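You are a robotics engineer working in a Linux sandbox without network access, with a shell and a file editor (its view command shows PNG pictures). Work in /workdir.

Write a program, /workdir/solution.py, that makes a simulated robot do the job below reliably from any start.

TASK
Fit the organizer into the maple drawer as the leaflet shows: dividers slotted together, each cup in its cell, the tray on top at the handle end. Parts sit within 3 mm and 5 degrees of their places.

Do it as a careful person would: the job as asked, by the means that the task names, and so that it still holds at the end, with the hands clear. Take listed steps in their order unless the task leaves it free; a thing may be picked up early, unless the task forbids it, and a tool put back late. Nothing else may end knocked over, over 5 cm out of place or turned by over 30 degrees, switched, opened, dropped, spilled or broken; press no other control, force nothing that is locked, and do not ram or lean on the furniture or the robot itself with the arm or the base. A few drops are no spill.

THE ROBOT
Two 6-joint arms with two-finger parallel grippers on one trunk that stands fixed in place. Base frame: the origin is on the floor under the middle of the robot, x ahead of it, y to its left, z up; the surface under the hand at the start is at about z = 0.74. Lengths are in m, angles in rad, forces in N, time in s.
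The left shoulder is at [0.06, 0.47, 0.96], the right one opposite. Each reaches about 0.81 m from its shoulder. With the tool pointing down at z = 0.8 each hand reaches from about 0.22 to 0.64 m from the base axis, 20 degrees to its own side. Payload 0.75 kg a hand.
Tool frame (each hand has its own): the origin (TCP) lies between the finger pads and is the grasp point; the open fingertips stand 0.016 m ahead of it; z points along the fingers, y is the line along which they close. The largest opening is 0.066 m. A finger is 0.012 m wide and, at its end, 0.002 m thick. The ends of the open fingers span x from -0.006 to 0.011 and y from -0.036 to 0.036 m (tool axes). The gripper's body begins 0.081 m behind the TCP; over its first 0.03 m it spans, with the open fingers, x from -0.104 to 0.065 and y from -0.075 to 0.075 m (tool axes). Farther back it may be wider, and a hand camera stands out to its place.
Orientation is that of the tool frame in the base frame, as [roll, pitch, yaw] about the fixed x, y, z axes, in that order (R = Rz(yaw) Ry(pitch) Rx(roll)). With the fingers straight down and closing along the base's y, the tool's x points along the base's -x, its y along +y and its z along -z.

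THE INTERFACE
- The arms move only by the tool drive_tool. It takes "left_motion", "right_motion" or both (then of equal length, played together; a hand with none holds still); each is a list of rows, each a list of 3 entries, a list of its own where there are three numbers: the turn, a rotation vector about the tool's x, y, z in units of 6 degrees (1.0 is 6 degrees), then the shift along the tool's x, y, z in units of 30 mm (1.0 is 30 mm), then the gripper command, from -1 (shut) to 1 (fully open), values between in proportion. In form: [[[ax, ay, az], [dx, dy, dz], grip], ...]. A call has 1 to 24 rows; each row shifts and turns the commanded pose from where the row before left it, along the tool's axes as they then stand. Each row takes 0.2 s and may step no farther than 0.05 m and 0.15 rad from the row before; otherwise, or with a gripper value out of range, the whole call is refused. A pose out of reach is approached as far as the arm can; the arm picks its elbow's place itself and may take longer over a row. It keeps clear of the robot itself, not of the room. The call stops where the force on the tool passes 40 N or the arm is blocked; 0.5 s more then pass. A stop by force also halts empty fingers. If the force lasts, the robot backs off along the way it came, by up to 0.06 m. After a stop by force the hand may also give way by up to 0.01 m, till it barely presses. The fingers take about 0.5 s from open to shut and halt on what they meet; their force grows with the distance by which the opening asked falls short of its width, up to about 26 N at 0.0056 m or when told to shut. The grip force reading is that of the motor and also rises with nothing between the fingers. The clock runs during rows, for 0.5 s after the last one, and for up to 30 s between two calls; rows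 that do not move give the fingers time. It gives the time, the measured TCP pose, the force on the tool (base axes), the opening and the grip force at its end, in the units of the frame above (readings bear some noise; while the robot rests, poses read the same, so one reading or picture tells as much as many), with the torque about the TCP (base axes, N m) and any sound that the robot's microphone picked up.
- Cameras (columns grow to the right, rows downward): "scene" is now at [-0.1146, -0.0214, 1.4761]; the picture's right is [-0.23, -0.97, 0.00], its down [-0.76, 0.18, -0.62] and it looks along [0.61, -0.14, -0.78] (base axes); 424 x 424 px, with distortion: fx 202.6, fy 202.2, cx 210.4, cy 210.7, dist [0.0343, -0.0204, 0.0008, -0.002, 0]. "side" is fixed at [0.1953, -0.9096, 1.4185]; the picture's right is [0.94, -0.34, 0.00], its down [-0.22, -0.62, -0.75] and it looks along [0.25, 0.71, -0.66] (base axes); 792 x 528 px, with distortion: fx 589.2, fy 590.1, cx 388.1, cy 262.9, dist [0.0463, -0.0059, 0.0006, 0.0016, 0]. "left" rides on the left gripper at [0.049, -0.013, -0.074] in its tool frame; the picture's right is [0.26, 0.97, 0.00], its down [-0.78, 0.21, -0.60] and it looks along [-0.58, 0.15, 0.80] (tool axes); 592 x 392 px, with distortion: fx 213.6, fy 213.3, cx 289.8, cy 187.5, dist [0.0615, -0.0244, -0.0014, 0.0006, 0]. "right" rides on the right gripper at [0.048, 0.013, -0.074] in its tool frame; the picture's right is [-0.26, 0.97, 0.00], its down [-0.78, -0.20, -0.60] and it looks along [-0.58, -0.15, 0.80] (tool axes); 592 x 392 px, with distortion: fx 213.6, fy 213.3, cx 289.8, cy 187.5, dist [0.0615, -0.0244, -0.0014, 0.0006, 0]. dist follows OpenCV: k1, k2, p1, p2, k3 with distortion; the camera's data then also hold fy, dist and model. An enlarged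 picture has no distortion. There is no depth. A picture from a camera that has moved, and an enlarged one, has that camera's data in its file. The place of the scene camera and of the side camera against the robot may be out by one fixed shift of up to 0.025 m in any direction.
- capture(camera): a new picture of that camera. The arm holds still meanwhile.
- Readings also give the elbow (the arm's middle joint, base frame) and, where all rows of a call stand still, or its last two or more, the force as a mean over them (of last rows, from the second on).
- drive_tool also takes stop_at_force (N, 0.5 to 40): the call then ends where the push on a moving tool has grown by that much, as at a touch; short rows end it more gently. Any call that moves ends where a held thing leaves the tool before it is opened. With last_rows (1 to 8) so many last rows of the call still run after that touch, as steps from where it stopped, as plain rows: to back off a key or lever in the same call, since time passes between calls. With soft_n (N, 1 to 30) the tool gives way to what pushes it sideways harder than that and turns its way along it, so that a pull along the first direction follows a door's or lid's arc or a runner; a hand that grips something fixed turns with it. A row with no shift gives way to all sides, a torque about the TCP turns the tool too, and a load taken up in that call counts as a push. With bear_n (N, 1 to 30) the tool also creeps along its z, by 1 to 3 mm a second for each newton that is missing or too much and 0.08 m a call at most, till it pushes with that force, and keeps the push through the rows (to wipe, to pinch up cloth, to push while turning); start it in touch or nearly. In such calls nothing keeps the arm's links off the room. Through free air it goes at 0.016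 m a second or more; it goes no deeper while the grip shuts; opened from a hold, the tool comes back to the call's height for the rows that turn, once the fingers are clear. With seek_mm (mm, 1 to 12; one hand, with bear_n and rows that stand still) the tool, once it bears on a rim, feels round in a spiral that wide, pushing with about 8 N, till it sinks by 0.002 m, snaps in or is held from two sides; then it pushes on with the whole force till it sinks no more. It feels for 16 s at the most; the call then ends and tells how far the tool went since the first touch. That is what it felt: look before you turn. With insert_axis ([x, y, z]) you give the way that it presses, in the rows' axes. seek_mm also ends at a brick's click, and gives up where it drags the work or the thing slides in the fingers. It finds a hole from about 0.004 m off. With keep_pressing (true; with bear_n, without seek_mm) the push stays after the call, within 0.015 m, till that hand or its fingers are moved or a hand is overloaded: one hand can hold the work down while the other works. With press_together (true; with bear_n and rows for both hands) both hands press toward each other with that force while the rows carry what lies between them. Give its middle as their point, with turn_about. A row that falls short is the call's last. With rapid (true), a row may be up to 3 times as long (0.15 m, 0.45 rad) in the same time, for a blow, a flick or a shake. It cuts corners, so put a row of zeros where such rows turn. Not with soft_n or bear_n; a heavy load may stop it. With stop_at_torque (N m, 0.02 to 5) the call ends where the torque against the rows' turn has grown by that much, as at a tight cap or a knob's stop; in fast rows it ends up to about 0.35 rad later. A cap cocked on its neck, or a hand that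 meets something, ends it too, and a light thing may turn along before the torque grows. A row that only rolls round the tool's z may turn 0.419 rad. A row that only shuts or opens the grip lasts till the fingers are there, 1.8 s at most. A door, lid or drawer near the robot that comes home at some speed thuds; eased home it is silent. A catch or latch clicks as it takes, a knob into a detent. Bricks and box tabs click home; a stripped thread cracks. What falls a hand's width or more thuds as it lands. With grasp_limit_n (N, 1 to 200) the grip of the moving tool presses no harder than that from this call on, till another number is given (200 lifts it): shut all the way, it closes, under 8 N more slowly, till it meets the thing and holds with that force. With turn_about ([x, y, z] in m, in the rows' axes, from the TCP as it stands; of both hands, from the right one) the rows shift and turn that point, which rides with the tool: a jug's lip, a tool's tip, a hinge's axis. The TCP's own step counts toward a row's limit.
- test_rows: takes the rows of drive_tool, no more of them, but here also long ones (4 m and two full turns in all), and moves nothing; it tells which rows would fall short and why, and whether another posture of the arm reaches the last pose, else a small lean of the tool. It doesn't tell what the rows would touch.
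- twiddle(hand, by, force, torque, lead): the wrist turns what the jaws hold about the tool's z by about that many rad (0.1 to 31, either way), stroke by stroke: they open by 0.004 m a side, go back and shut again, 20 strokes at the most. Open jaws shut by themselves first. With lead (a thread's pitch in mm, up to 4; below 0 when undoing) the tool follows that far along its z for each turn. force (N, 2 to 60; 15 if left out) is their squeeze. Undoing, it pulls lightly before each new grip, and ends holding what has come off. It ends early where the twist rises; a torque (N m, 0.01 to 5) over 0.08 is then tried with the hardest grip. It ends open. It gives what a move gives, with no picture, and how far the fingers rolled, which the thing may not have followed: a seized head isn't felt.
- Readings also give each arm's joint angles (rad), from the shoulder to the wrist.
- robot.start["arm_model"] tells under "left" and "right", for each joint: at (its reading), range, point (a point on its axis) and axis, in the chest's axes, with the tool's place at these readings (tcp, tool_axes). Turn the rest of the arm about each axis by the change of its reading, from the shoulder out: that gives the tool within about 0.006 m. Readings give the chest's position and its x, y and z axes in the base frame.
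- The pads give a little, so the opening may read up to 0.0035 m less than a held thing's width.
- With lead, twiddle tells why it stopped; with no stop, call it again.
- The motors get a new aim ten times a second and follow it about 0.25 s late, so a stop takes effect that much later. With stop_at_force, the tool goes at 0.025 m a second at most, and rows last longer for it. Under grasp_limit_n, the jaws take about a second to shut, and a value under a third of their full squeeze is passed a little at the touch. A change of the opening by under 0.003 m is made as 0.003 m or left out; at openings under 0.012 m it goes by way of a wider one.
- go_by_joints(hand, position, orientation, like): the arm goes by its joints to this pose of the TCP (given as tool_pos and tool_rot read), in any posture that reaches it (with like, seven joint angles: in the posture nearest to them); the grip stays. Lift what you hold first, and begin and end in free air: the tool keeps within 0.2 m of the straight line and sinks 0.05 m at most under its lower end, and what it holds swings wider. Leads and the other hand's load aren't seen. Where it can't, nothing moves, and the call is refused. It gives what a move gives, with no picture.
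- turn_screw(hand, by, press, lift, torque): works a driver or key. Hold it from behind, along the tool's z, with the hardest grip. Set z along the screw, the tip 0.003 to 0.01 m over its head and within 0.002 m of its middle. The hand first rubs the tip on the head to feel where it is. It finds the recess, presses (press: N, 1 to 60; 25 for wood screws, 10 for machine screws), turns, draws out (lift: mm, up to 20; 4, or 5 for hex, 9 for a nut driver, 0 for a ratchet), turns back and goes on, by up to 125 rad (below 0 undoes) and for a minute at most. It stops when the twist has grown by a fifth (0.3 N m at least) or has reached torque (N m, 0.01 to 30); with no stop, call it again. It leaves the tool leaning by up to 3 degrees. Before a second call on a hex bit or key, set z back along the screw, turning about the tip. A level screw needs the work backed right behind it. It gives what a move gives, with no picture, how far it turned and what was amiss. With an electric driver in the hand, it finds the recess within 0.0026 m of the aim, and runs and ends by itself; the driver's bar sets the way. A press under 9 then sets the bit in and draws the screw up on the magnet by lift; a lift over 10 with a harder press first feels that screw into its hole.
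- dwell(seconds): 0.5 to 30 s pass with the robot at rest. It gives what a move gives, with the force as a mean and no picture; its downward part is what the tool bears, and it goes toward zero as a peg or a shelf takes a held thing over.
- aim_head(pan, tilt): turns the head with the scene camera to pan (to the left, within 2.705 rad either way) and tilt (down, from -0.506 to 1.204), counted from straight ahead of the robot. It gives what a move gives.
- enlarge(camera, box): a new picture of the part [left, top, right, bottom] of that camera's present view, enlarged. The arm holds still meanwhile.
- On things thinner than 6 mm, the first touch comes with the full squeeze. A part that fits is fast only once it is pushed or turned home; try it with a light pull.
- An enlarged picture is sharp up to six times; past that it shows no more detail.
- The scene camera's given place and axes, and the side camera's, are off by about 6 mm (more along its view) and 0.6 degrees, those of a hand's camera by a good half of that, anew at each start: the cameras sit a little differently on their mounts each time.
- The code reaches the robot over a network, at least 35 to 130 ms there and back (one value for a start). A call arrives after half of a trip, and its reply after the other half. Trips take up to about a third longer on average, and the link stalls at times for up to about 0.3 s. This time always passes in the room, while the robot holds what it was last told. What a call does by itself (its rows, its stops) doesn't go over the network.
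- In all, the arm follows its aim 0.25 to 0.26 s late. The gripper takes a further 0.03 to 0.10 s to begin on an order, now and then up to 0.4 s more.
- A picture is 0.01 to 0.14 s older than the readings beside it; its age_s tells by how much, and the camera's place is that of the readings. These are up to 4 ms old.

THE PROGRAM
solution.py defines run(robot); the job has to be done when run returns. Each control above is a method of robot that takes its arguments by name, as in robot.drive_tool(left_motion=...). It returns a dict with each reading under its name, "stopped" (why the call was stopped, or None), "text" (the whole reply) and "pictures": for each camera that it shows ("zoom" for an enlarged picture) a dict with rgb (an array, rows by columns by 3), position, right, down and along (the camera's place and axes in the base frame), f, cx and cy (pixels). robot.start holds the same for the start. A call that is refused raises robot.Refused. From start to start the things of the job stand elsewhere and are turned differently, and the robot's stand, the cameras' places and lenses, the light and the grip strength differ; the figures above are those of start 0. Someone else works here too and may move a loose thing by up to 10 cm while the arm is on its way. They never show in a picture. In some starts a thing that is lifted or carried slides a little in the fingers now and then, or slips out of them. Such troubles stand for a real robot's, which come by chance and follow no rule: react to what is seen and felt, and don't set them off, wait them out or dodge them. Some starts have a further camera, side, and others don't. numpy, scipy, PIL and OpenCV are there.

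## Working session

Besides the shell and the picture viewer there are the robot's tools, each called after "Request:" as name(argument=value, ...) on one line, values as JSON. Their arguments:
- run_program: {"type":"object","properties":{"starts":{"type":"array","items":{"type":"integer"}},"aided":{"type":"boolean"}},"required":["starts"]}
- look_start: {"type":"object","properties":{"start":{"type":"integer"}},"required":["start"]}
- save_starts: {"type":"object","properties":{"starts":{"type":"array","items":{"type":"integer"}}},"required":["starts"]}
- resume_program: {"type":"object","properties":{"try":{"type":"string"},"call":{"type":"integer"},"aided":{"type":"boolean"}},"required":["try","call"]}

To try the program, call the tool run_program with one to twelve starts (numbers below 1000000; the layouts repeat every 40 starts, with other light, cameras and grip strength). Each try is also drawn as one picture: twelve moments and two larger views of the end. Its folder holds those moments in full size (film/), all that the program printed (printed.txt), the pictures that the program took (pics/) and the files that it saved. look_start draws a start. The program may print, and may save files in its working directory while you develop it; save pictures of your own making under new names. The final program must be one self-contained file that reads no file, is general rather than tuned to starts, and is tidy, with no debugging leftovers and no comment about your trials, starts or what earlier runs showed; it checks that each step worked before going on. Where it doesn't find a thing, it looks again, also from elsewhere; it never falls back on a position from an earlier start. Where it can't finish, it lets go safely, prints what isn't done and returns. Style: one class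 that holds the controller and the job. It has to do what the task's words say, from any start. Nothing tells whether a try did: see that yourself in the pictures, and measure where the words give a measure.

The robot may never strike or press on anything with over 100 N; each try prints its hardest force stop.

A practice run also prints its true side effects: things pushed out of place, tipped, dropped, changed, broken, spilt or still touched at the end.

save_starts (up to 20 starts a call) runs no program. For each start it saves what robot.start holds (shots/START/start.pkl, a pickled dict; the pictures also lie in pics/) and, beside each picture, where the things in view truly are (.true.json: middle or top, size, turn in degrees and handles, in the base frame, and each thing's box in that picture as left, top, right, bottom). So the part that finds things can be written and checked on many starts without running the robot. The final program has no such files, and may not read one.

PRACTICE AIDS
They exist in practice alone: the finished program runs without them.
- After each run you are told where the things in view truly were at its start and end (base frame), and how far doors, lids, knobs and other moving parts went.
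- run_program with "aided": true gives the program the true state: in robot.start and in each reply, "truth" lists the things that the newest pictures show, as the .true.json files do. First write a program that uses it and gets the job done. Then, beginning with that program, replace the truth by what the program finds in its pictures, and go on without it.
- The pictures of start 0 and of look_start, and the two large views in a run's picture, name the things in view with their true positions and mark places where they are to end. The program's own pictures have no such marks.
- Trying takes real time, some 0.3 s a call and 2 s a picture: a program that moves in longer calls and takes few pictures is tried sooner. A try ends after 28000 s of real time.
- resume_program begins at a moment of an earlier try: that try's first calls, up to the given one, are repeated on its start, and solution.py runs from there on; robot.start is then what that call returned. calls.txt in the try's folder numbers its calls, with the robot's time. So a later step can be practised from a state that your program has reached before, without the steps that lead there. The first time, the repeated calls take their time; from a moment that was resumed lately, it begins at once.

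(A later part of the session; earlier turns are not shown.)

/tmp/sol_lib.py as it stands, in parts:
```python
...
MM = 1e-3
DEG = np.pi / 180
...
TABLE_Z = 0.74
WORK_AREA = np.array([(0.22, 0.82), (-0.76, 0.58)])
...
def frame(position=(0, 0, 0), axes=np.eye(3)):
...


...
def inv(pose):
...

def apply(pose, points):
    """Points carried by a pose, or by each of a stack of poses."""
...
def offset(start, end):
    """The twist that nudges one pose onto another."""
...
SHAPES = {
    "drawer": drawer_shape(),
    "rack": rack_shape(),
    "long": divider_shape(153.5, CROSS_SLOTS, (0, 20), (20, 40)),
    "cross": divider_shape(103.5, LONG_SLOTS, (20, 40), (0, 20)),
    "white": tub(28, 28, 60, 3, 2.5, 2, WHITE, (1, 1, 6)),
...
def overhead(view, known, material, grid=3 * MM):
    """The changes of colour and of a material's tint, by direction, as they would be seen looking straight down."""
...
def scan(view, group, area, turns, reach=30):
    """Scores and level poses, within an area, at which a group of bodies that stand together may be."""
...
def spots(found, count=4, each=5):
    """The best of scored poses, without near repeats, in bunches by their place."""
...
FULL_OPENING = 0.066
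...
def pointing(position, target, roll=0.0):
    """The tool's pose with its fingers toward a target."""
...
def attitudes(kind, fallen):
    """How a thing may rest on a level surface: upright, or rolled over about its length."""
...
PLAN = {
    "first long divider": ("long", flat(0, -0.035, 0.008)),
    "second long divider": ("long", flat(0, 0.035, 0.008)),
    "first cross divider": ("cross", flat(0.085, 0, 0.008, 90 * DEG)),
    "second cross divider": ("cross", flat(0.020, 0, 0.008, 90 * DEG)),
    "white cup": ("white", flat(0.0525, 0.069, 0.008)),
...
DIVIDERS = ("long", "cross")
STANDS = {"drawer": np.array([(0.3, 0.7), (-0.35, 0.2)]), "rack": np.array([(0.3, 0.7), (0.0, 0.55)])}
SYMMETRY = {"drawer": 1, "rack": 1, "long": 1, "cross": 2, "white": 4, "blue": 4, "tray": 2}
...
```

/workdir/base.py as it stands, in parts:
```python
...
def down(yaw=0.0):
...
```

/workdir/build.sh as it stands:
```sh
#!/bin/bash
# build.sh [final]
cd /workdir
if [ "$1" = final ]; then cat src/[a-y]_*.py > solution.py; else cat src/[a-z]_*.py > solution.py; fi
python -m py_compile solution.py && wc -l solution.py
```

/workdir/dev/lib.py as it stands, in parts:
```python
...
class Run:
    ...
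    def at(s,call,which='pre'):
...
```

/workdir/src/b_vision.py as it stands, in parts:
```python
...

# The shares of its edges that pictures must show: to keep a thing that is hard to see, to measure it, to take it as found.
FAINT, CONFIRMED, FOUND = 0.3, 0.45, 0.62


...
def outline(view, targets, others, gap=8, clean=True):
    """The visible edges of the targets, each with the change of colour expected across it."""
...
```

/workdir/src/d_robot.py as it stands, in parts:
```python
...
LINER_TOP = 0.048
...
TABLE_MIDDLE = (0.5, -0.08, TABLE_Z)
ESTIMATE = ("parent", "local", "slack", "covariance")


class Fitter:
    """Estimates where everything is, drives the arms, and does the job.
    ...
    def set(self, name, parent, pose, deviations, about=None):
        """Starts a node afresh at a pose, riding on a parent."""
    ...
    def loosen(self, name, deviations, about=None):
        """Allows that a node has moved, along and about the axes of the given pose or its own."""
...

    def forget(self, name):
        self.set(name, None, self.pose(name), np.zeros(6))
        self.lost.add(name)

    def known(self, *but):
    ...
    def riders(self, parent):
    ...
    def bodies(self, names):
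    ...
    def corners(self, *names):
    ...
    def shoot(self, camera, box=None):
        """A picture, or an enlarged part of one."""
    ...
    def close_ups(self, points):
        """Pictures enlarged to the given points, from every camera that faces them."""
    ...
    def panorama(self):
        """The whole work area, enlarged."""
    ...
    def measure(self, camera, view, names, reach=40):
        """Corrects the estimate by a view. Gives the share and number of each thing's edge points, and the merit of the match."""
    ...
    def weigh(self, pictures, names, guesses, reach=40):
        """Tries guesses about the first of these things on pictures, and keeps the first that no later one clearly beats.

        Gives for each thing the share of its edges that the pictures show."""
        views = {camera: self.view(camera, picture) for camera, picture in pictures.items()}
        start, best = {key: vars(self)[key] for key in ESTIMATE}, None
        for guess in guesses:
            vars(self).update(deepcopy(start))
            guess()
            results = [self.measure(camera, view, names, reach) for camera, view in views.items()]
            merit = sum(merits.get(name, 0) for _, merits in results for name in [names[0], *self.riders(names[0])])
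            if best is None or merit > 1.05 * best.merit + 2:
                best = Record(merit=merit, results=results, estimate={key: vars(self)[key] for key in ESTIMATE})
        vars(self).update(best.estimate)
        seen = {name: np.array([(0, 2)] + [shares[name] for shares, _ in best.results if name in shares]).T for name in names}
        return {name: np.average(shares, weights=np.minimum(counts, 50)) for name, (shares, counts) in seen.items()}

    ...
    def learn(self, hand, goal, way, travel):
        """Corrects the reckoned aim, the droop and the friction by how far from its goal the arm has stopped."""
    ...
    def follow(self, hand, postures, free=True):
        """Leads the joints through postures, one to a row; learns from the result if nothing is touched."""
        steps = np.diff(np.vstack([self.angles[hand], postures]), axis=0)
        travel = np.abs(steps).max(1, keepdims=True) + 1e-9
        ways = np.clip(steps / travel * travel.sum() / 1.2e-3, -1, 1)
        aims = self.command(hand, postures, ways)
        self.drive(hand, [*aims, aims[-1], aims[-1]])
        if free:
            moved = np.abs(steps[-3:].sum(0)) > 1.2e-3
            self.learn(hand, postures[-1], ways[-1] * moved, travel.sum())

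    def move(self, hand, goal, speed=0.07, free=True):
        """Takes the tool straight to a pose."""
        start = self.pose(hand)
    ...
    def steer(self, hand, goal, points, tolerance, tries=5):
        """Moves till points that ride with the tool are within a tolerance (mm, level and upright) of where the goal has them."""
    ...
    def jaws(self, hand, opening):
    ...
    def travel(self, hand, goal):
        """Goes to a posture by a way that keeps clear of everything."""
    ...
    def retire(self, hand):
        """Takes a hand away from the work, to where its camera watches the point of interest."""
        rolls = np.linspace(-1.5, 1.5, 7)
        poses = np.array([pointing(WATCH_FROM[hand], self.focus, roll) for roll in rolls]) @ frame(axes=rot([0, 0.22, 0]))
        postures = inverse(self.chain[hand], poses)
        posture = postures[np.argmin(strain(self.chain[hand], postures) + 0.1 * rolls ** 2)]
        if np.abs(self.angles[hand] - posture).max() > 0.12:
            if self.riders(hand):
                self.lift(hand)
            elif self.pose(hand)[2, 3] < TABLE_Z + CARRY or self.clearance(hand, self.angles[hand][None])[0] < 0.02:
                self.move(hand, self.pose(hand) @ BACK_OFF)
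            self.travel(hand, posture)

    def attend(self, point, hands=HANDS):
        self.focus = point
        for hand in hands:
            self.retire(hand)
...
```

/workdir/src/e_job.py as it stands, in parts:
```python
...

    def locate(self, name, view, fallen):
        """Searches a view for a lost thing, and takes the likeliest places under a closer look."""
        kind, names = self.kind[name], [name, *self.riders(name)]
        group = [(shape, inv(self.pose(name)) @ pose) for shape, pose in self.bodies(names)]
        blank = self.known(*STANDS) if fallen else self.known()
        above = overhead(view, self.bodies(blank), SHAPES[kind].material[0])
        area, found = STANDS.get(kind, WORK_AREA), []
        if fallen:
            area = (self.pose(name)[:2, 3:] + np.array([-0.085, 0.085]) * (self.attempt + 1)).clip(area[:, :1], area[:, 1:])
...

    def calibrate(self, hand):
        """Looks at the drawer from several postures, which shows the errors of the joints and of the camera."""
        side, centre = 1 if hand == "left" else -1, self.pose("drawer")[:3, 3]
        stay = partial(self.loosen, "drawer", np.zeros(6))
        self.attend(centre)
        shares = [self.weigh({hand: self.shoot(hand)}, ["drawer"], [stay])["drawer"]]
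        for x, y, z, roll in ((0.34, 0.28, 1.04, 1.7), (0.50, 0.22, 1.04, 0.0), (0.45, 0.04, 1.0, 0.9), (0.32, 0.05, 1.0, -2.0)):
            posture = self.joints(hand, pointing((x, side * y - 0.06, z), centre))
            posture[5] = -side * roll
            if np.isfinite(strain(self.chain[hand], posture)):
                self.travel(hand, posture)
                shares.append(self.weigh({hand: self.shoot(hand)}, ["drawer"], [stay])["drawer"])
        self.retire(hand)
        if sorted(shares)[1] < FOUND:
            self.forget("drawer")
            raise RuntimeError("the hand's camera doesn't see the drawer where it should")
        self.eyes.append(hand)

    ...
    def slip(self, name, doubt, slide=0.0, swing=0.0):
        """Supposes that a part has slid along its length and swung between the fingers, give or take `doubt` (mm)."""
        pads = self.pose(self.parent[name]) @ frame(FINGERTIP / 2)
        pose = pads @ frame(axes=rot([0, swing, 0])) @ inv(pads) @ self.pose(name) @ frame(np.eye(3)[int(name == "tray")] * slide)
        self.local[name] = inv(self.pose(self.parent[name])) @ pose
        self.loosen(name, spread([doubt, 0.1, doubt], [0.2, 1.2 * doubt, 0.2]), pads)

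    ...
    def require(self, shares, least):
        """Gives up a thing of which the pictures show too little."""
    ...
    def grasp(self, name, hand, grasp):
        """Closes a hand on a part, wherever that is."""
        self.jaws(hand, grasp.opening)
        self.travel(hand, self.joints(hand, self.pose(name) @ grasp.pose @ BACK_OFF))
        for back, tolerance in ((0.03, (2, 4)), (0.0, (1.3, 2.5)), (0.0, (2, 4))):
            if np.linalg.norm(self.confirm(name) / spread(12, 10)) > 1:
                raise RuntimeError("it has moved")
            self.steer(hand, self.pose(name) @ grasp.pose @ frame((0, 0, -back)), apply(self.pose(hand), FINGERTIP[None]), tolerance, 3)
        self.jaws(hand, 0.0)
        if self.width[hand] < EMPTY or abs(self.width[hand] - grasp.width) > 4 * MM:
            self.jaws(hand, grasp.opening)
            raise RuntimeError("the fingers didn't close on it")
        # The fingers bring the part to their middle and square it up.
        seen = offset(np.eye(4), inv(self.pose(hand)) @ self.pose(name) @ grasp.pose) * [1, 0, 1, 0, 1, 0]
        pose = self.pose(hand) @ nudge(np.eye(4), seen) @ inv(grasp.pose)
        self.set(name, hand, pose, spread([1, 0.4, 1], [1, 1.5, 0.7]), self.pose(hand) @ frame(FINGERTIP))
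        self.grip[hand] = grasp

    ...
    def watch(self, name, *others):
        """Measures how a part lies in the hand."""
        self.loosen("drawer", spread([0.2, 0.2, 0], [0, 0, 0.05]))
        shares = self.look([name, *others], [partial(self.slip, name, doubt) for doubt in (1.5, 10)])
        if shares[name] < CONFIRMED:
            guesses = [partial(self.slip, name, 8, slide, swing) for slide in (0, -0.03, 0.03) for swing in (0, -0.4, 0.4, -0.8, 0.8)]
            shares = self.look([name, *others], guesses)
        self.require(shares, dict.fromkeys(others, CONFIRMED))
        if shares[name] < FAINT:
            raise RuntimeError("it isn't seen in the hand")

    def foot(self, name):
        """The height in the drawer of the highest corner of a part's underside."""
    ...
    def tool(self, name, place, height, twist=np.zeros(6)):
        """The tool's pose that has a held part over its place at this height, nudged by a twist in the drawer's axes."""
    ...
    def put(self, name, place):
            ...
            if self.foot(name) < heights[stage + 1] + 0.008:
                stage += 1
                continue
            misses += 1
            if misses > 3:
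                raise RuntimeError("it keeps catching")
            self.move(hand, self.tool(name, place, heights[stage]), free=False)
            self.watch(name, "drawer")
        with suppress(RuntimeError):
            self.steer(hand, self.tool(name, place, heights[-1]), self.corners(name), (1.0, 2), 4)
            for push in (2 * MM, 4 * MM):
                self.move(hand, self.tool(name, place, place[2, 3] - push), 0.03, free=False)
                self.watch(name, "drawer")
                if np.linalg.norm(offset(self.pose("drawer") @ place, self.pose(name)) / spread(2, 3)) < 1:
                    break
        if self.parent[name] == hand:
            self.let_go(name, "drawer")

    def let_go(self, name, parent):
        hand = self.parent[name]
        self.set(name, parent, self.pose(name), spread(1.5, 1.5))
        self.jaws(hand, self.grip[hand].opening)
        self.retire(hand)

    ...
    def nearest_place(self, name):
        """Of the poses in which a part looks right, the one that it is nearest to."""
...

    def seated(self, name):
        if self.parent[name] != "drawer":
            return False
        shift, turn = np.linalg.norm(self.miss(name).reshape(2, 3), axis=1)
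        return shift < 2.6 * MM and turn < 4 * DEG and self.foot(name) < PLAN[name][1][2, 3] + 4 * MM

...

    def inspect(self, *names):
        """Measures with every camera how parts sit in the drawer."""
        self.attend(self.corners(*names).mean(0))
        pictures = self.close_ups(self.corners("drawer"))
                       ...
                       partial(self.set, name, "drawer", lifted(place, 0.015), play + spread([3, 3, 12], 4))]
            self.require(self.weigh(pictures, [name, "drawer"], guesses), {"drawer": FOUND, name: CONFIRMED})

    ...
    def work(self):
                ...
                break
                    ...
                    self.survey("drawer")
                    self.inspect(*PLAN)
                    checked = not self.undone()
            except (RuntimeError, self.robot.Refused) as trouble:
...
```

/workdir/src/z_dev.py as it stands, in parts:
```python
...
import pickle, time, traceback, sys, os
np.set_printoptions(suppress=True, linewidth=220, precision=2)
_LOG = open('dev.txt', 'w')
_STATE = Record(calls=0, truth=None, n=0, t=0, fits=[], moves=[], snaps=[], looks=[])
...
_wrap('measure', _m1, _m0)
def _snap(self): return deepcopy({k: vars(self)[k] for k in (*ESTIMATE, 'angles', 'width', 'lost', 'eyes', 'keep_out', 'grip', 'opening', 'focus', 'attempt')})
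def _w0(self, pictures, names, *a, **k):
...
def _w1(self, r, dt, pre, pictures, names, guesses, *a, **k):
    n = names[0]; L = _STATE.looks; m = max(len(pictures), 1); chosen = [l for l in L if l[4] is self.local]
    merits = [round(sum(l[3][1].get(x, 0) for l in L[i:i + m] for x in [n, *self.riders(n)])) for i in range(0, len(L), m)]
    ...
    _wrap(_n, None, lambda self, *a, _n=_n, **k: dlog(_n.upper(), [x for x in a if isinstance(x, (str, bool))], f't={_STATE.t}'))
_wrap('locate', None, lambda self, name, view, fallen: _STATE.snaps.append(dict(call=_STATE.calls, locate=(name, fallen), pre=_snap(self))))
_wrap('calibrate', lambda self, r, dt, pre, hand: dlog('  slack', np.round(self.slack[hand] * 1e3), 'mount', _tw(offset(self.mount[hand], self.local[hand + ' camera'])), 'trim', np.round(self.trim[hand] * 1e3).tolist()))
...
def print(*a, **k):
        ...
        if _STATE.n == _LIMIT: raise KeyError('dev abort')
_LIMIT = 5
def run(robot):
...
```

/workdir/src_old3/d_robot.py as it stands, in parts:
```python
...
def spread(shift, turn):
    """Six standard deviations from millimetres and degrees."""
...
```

View /workdir/v/m.png

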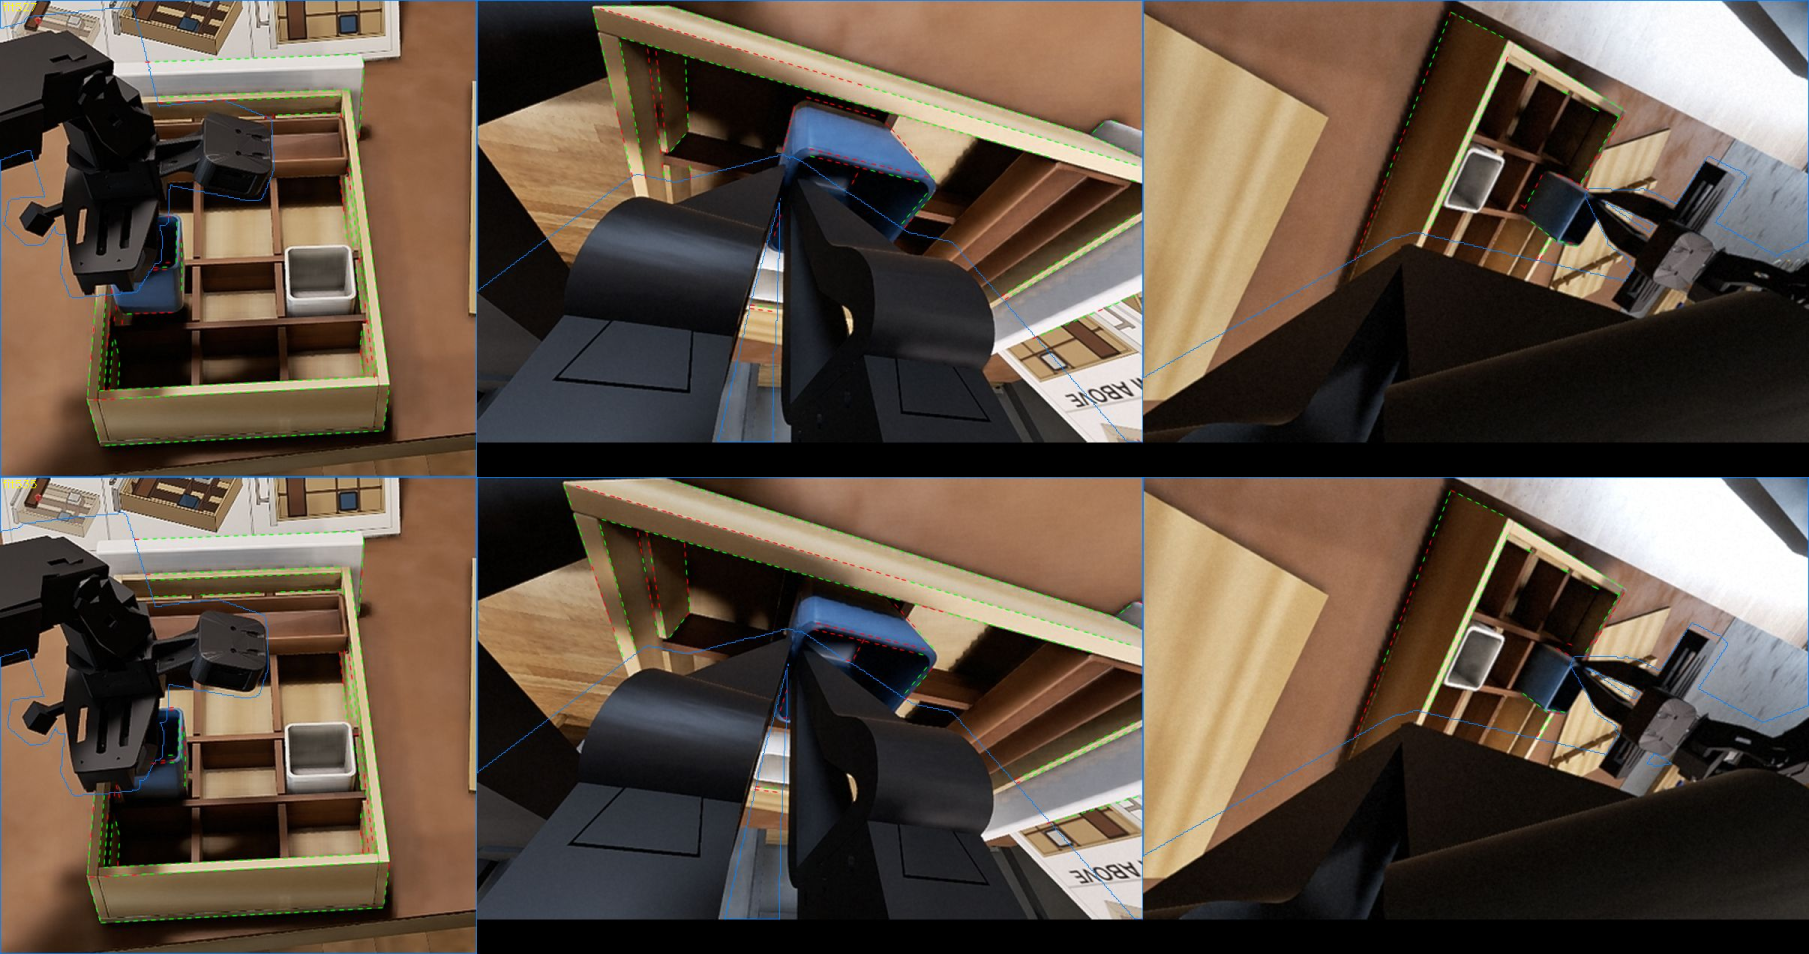

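```bash
cd /workdir && python - <<'EOF'
def sub(fn, a, b):
    s = open(fn).read(); assert s.count(a) == 1, (fn, a, s.count(a)); open(fn, 'w').write(s.replace(a, b))
def between(fn, a, b, new):
    s = open(fn).read(); i = s.index(a); j = s.index(b, i); open(fn, 'w').write(s[:i] + new + s[j:])
D, E = 'src/d_robot.py', 'src/e_job.py'
sub('src/b_vision.py', '''to measure it, to take it as found.
FAINT, CONFIRMED, FOUND = 0.3, 0.45, 0.62''', '''to measure it,
# to take it as found, and to search no further.
FAINT, CONFIRMED, FOUND, SURE = 0.3, 0.45, 0.62, 0.75''')
sub(D, '''    def forget(self, name):''', '''    def estimate(self):
        return deepcopy({key: vars(self)[key] for key in ("parent", "local", "slack", "covariance")})

    def restore(self, estimate):
        vars(self).update(deepcopy(estimate))

    def forget(self, name):''')
sub(D, '''ESTIMATE = ("parent", "local", "slack", "covariance")
''', '')
between(D, '        views = {camera: self.view(camera, picture)', '        seen = {name', '''        views = [(camera, self.view(camera, picture)) for camera, picture in pictures.items()]
        start, best = self.estimate(), None
        for guess in guesses:
            self.restore(start)
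            guess()
            views.sort(key=lambda entry: -len(outline(entry[1], self.bodies(names[:1]), self.bodies(self.known(names[0]))).point))
            results = [self.measure(camera, view, names, reach) for camera, view in views]
            merit = sum(merits.get(name, 0) for _, merits in results for name in [names[0], *self.riders(names[0])])
            if best is None or merit > 1.05 * best.merit + 2:
                best = Record(merit=merit, results=results, estimate=self.estimate())
        self.restore(best.estimate)
''')
sub(D, '''            self.learn(hand, postures[-1], ways[-1] * moved, travel.sum())
''', '''            self.learn(hand, postures[-1], ways[-1] * moved, travel.sum())
        else:
            self.loosen("drawer", spread([1.2, 1.2, 0], [0, 0, 0.3]))
''')
sub(D, '''            self.travel(hand, posture)

    def attend''', '''            self.travel(hand, posture)
        if not self.riders(hand):
            self.jaws(hand, FULL_OPENING)

    def attend''')
between(E, '    def locate(self, name, view, fallen):', '    def calibrate(self, hand):', '''    def sightings(self, name, view):
        """Bunches of poses at which a lost thing may be, the likeliest first, each with whether it has fallen."""
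        kind, last = self.kind[name], self.pose(name)
        group = [(shape, inv(last) @ pose) for shape, pose in self.bodies([name, *self.riders(name)])]
        handled = name in PLAN and not np.allclose(last, frame(TABLE_MIDDLE))
        if handled and np.linalg.norm(self.miss(name)[:2]) < 0.05:
            yield [self.nearest_place(name)], False
        for fallen in (False, True) if handled or name in PLAN and self.attempt else (False,):
            above = overhead(view, self.bodies(self.known(*STANDS) if fallen else self.known()), SHAPES[kind].material[0])
            area, found = STANDS.get(kind, WORK_AREA), []
            if handled:
                area = (last[:2, 3:] + np.array([-0.085, 0.085]) * (self.attempt + 1)).clip(area[:, :1], area[:, 1:])
            for attitude in attitudes(kind, fallen):
                turns = np.arange(0, 360 / (1 if fallen else SYMMETRY[kind]), 10 if "cup" in name else 3) * DEG
                placed = [(shape, attitude @ pose) for shape, pose in group]
                found += [(score, pose @ attitude) for score, pose in scan(above, placed, area, turns)]
            for poses in spots(found):
                yield poses, fallen

    def locate(self, name, view):
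        """Searches a view for a lost thing, and takes the likeliest places under a closer look with every camera."""
        names, shape, best = [name, *self.riders(name)], SHAPES[self.kind[name]], (FOUND, None)
        for poses, fallen in self.sightings(name, view):
            self.attend(poses[0][:3, 3])
            before, guesses, points = self.estimate(), [], []
            for pose, rise in product(poses, (0.0, 0.05) if fallen else (0.0,)):
                ray = view.pose[:3, 3] - pose[:3, 3]
                pose = frame(ray * rise / ray[2]) @ pose
                middle = apply(pose, shape.corners).mean(0)
                doubt = spread([5, 5, 25 if fallen else 5], 12 if fallen else 6), pointing(middle, middle - ray)
                guesses.append(partial(self.set, name, None, pose, *([spread([25, 25, 0.3], [0.05, 0.05, 3])] if name in STANDS else doubt)))
                points.append(apply(pose @ inv(self.pose(name)), self.corners(*names)))
            share = self.weigh(self.close_ups(np.vstack(points)), names, guesses, 40 if fallen else 14)[name]
            if self.corners(name)[:, 2].min() > TABLE_Z - 6 * MM:
                if share > (FOUND if name in STANDS else SURE):
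                    self.lost.remove(name)
                    return
                best = max(best, (share, self.pose(name)), key=lambda entry: entry[0])
            self.restore(before)
        if best[1] is not None:
            self.set(name, None, best[1], spread(3, 3))
            self.lost.remove(name)

    def survey(self, *wanted):
        """Looks for the lost things; for the wanted ones also with the hands' cameras."""
        for camera in self.eyes:
            if self.lost & set(wanted):
                self.attend(np.mean([self.pose(name)[:3, 3] for name in self.lost & set(wanted)], 0))
                view = self.view(camera, self.panorama() if camera == "scene" else self.shoot(camera))
                for name in self.kind:
                    if name in self.lost and (name in wanted or camera == "scene" and len(self.eyes) > 1):
                        self.locate(name, view)
        if self.lost & set(wanted):
            raise RuntimeError("no sight of the " + " or the ".join(self.lost & set(wanted)))

''')
sub(E, '''        self.loosen(name, spread([doubt, 0.1, doubt], [0.2, 1.2 * doubt, 0.2]), pads)''',
       '''        self.loosen(name, doubt * spread([1, 0.1, 1], [0.25, 1.2, 0.15]), pads)''')
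sub(E, 'spread([1, 0.4, 1], [1, 1.5, 0.7])', 'spread([1, 0.5, 1], [1.8, 1.5, 1])')
between(E, '''        self.loosen("drawer", spread([0.2, 0.2, 0], [0, 0, 0.05]))''', '''        self.require(shares, dict.fromkeys(others''', '''        names = [name, *others]
        pictures = self.close_ups(self.corners(*names))
        shares = self.weigh(pictures, names, [partial(self.slip, name, doubt) for doubt in (1.5, 10)])
        if min(shares.values()) < CONFIRMED:
            before = self.estimate()
            self.loosen("drawer", spread([8, 8, 0], [0, 0, 2]))
            guesses = [partial(self.slip, name, 8, slide, swing) for slide in (0, -0.03, 0.03) for swing in (0, -0.4, 0.4, -0.8, 0.8)]
            wide = self.weigh(pictures, names, guesses)
            if min(wide.values()) > FOUND:
                return
            self.restore(before)
''')
between(E, '''        with suppress(RuntimeError):
            self.steer(hand, self.tool(name, place, heights[-1])''', '''        if self.parent[name] == hand:
            self.let_go(name, "drawer")''', '''        with suppress(RuntimeError):
            self.lower(name, place)
''')
sub(E, '''    def let_go(self, name, parent):''', '''    def lower(self, name, place):
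        """Sets a part that has entered its place down, step by step; where it binds, it goes no further."""
        hand, divider = self.parent[name], self.kind[name] in DIVIDERS
        for height in place[2, 3] + np.array([20, 10, 0] if divider else [5, -2]) * MM:
            if height < self.foot(name) - 2 * MM:
                self.move(hand, self.tool(name, place, height), 0.03, free=False)
                self.watch(name, "drawer")
                if self.foot(name) > height + 5 * MM:
                    break
            if height > place[2, 3] and not divider:
                self.steer(hand, self.tool(name, place, height), self.corners(name), (0.9, 2), 5)

    def let_go(self, name, parent):''')
between(E, '    def seated(self, name):', '    def inspect(self, *names):', '''    def over_place(self, name):
        """Whether a part is in the drawer and true to its place, height apart. A divider's slots see to the last millimetres."""
        miss = self.miss(name)
        return (self.parent[name] == "drawer" and abs(miss[5]) < 4 * DEG
                and np.linalg.norm(miss[:2]) < (7 if self.kind[name] in DIVIDERS else 2.7) * MM)

    def seated(self, name):
        return self.over_place(name) and self.foot(name) < PLAN[name][1][2, 3] + 3 * MM

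    def stuck(self, name):
        """Whether a divider is in its slots, but not down."""
        return self.kind[name] in DIVIDERS and self.over_place(name) and self.foot(name) < LINER_TOP - 3 * MM

''')
sub(E, '''{"drawer": FOUND, name: CONFIRMED})''', '''{"drawer": CONFIRMED, name: CONFIRMED})''')
sub(E, '''                    self.inspect(*PLAN)
''', '''                    self.inspect(*list(PLAN)[2:])  # the long dividers lie locked under the others
''')
Z = 'src/z_dev.py'
sub(Z, "def _snap(self): return deepcopy({k: vars(self)[k] for k in (*ESTIMATE,", "ESTIMATE = ('parent', 'local', 'slack', 'covariance')\ndef _snap(self): return deepcopy({k: vars(self)[k] for k in (*ESTIMATE,")
sub(Z, "chosen = [l for l in L if l[4] is self.local]", "chosen = sorted(min((L[i:i + m] for i in range(0, len(L), m)), key=lambda g: np.abs(g[-1][4][n] - self.local[n]).sum(), default=[]), key=lambda l: ['scene', 'left', 'right'].index(l[0]))")
sub(Z, '''lambda self, name, view, fallen: _STATE.snaps.append(dict(call=_STATE.calls, locate=(name, fallen), pre=_snap(self))))''', '''lambda self, name, view: _STATE.snaps.append(dict(call=_STATE.calls, locate=name, pre=_snap(self))))''')
sub(Z, "_LIMIT = 5", "_LIMIT = 7")
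sub('dev/lib.py', "np.set_printoptions", "ESTIMATE = ('parent', 'local', 'slack', 'covariance')\nnp.set_printoptions")
EOF
./build.sh && sed -n '/def put(self/,/def press/p' src/e_job.py && cat > dev/t29.py <<'EOF'
# replay recorded watches with the present code
from lib import *
for d,calls in (('015_start31',(520,527,535)),('015_start11',(129,234,451,504))):
    R=Run(d)
    for c in calls:
        f,pics,names=R.at(c); f.close_ups=lambda p: pics; f.loosen("drawer", spread([1.7, 1.7, 0], [0, 0, 0.4]))
        old=f.measure; log=[]
        n=names[0]; p0=f.local[n].copy(); t=time.time()
        w=f.weigh
        def spy(*a,**k):
            r=Fitter.weigh(f,*a,**k); log.append({k[:5]:round(v,2) for k,v in r.items()}); return r
        f.weigh=spy
        try: f.watch(*names)
        except RuntimeError as e: print(e)
        print(d,c,log,np.round(offset(np.eye(4),inv(p0)@f.local[n])/spread(1,1),1),round(time.time()-t,1))
EOF
cd dev && python t29.py
```

```text
1595 solution.py
    def put(self, name, place):
        """Lowers a held part into its place. Where it catches on the walls or the liner, it is raised and aimed anew."""
        hand, cup = self.parent[name], "cup" in name
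        heights = [height for height in (CARRY, LINER_TOP + 0.009, LINER_TOP - 0.012) if height > place[2, 3]]
        self.attend(apply(self.pose("drawer"), place[:3, 3] + 0.06 * UP), [PARTNER[hand]])
        self.travel(hand, self.joints(hand, self.tool(name, place, CARRY)))
        self.watch(name, "drawer")
        stage, misses = 0, 0
        while stage < len(heights) - 1:
            aside = np.r_[place[:3, 1], 0, 0, 0] * (0, 0, 1.5 * MM, -1.5 * MM)[misses]
            if stage or cup:
                self.steer(hand, self.tool(name, place, heights[stage], aside), self.corners(name), (1.2 if cup else 0.9, 3), 6)
                self.move(hand, self.tool(name, place, heights[stage + 1], aside), 0.04, free=not stage)
            else:
                self.enter(name, place, heights[1])
            self.watch(name, "drawer")
            if self.foot(name) < heights[stage + 1] + 0.008:
                stage += 1
                continue
            misses += 1
            if misses > 3:
                raise RuntimeError("it keeps catching")
            self.move(hand, self.tool(name, place, heights[stage]), free=False)
            self.watch(name, "drawer")
        with suppress(RuntimeError):
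            self.lower(name, place)
        if self.parent[name] == hand:
            self.let_go(name, "drawer")

    def lower(self, name, place):
        """Sets a part that has entered its place down, step by step; where it binds, it goes no further."""
        hand, divider = self.parent[name], self.kind[name] in DIVIDERS
        for height in place[2, 3] + np.array([20, 10, 0] if divider else [5, -2]) * MM:
            if height < self.foot(name) - 2 * MM:
                self.move(hand, self.tool(name, place, height), 0.03, free=False)
                self.watch(name, "drawer")
                if self.foot(name) > height + 5 * MM:
                    break
            if height > place[2, 3] and not divider:
                self.steer(hand, self.tool(name, place, height), self.corners(name), (0.9, 2), 5)

    def let_go(self, name, parent):
        hand = self.parent[name]
        self.set(name, parent, self.pose(name), spread(1.5, 1.5))
        self.jaws(hand, self.grip[hand].opening)
        self.retire(hand)

    def press(self, name):
015_start31 520 [{'blue ': np.float64(0.61), 'drawe': np.float64(0.81)}] [ 0.8 -0.7  0.6 -0.9 -0.5  0.6] 1.0
015_start31 527 [{'blue ': np.float64(0.47), 'drawe': np.float64(0.8)}] [ 3.5  1.3  0.8  1.3 -3.8 -0.3] 1.5
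015_start31 535 [{'blue ': np.float64(0.5), 'drawe': np.float64(0.78)}] [ 2.7  0.1 -2.  -0.1 -3.1 -0.7] 1.3
015_start11 129 [{'first': np.float64(0.89), 'drawe': np.float64(0.74)}] [-0.4 -0.3  2.3 -0.4  1.9  0.1] 1.4
015_start11 234 [{'secon': np.float64(0.88), 'drawe': np.float64(0.76)}] [-0.4 -1.   2.6 -1.   2.3  0.5] 2.0
015_start11 451 [{'white': np.float64(0.89), 'drawe': np.float64(0.87)}] [ 1.9 -7.6  1.7 -0.4 -2.1  0. ] 1.7
015_start11 504 [{'blue ': np.float64(0.66), 'drawe': np.float64(0.81)}] [ 5.3  0.9 -2.2  0.9 -6.1  0.2] 2.2
```

```bash
cd /workdir; ls; wc -l src/*.py solution.py; cat build.sh; ls runs | tail
```

```text
__pycache__
base.py
build.sh
dev
e1.py
e2.py
e3.py
e4.py
e5.py
mk.sh
mos.py
pics
reach.py
rect.py
runs
shots
solution.py
src
src_old3
src_old4
start0
summ.py
v
   184 src/a_geom.py
   206 src/b_vision.py
    60 src/b_wsearch.py
   207 src/c_arm.py
   386 src/d_robot.py
   440 src/e_job.py
   112 src/z_dev.py
  1595 solution.py
  3190 total
#!/bin/bash
# build.sh [final]
cd /workdir
if [ "$1" = final ]; then cat src/[a-y]_*.py > solution.py; else cat src/[a-z]_*.py > solution.py; fi
python -m py_compile solution.py && wc -l solution.py
013_start31
013_start4
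014_start0
014_start11
014_start31
014_start4
015_start0
015_start11
015_start31
015_start4
```

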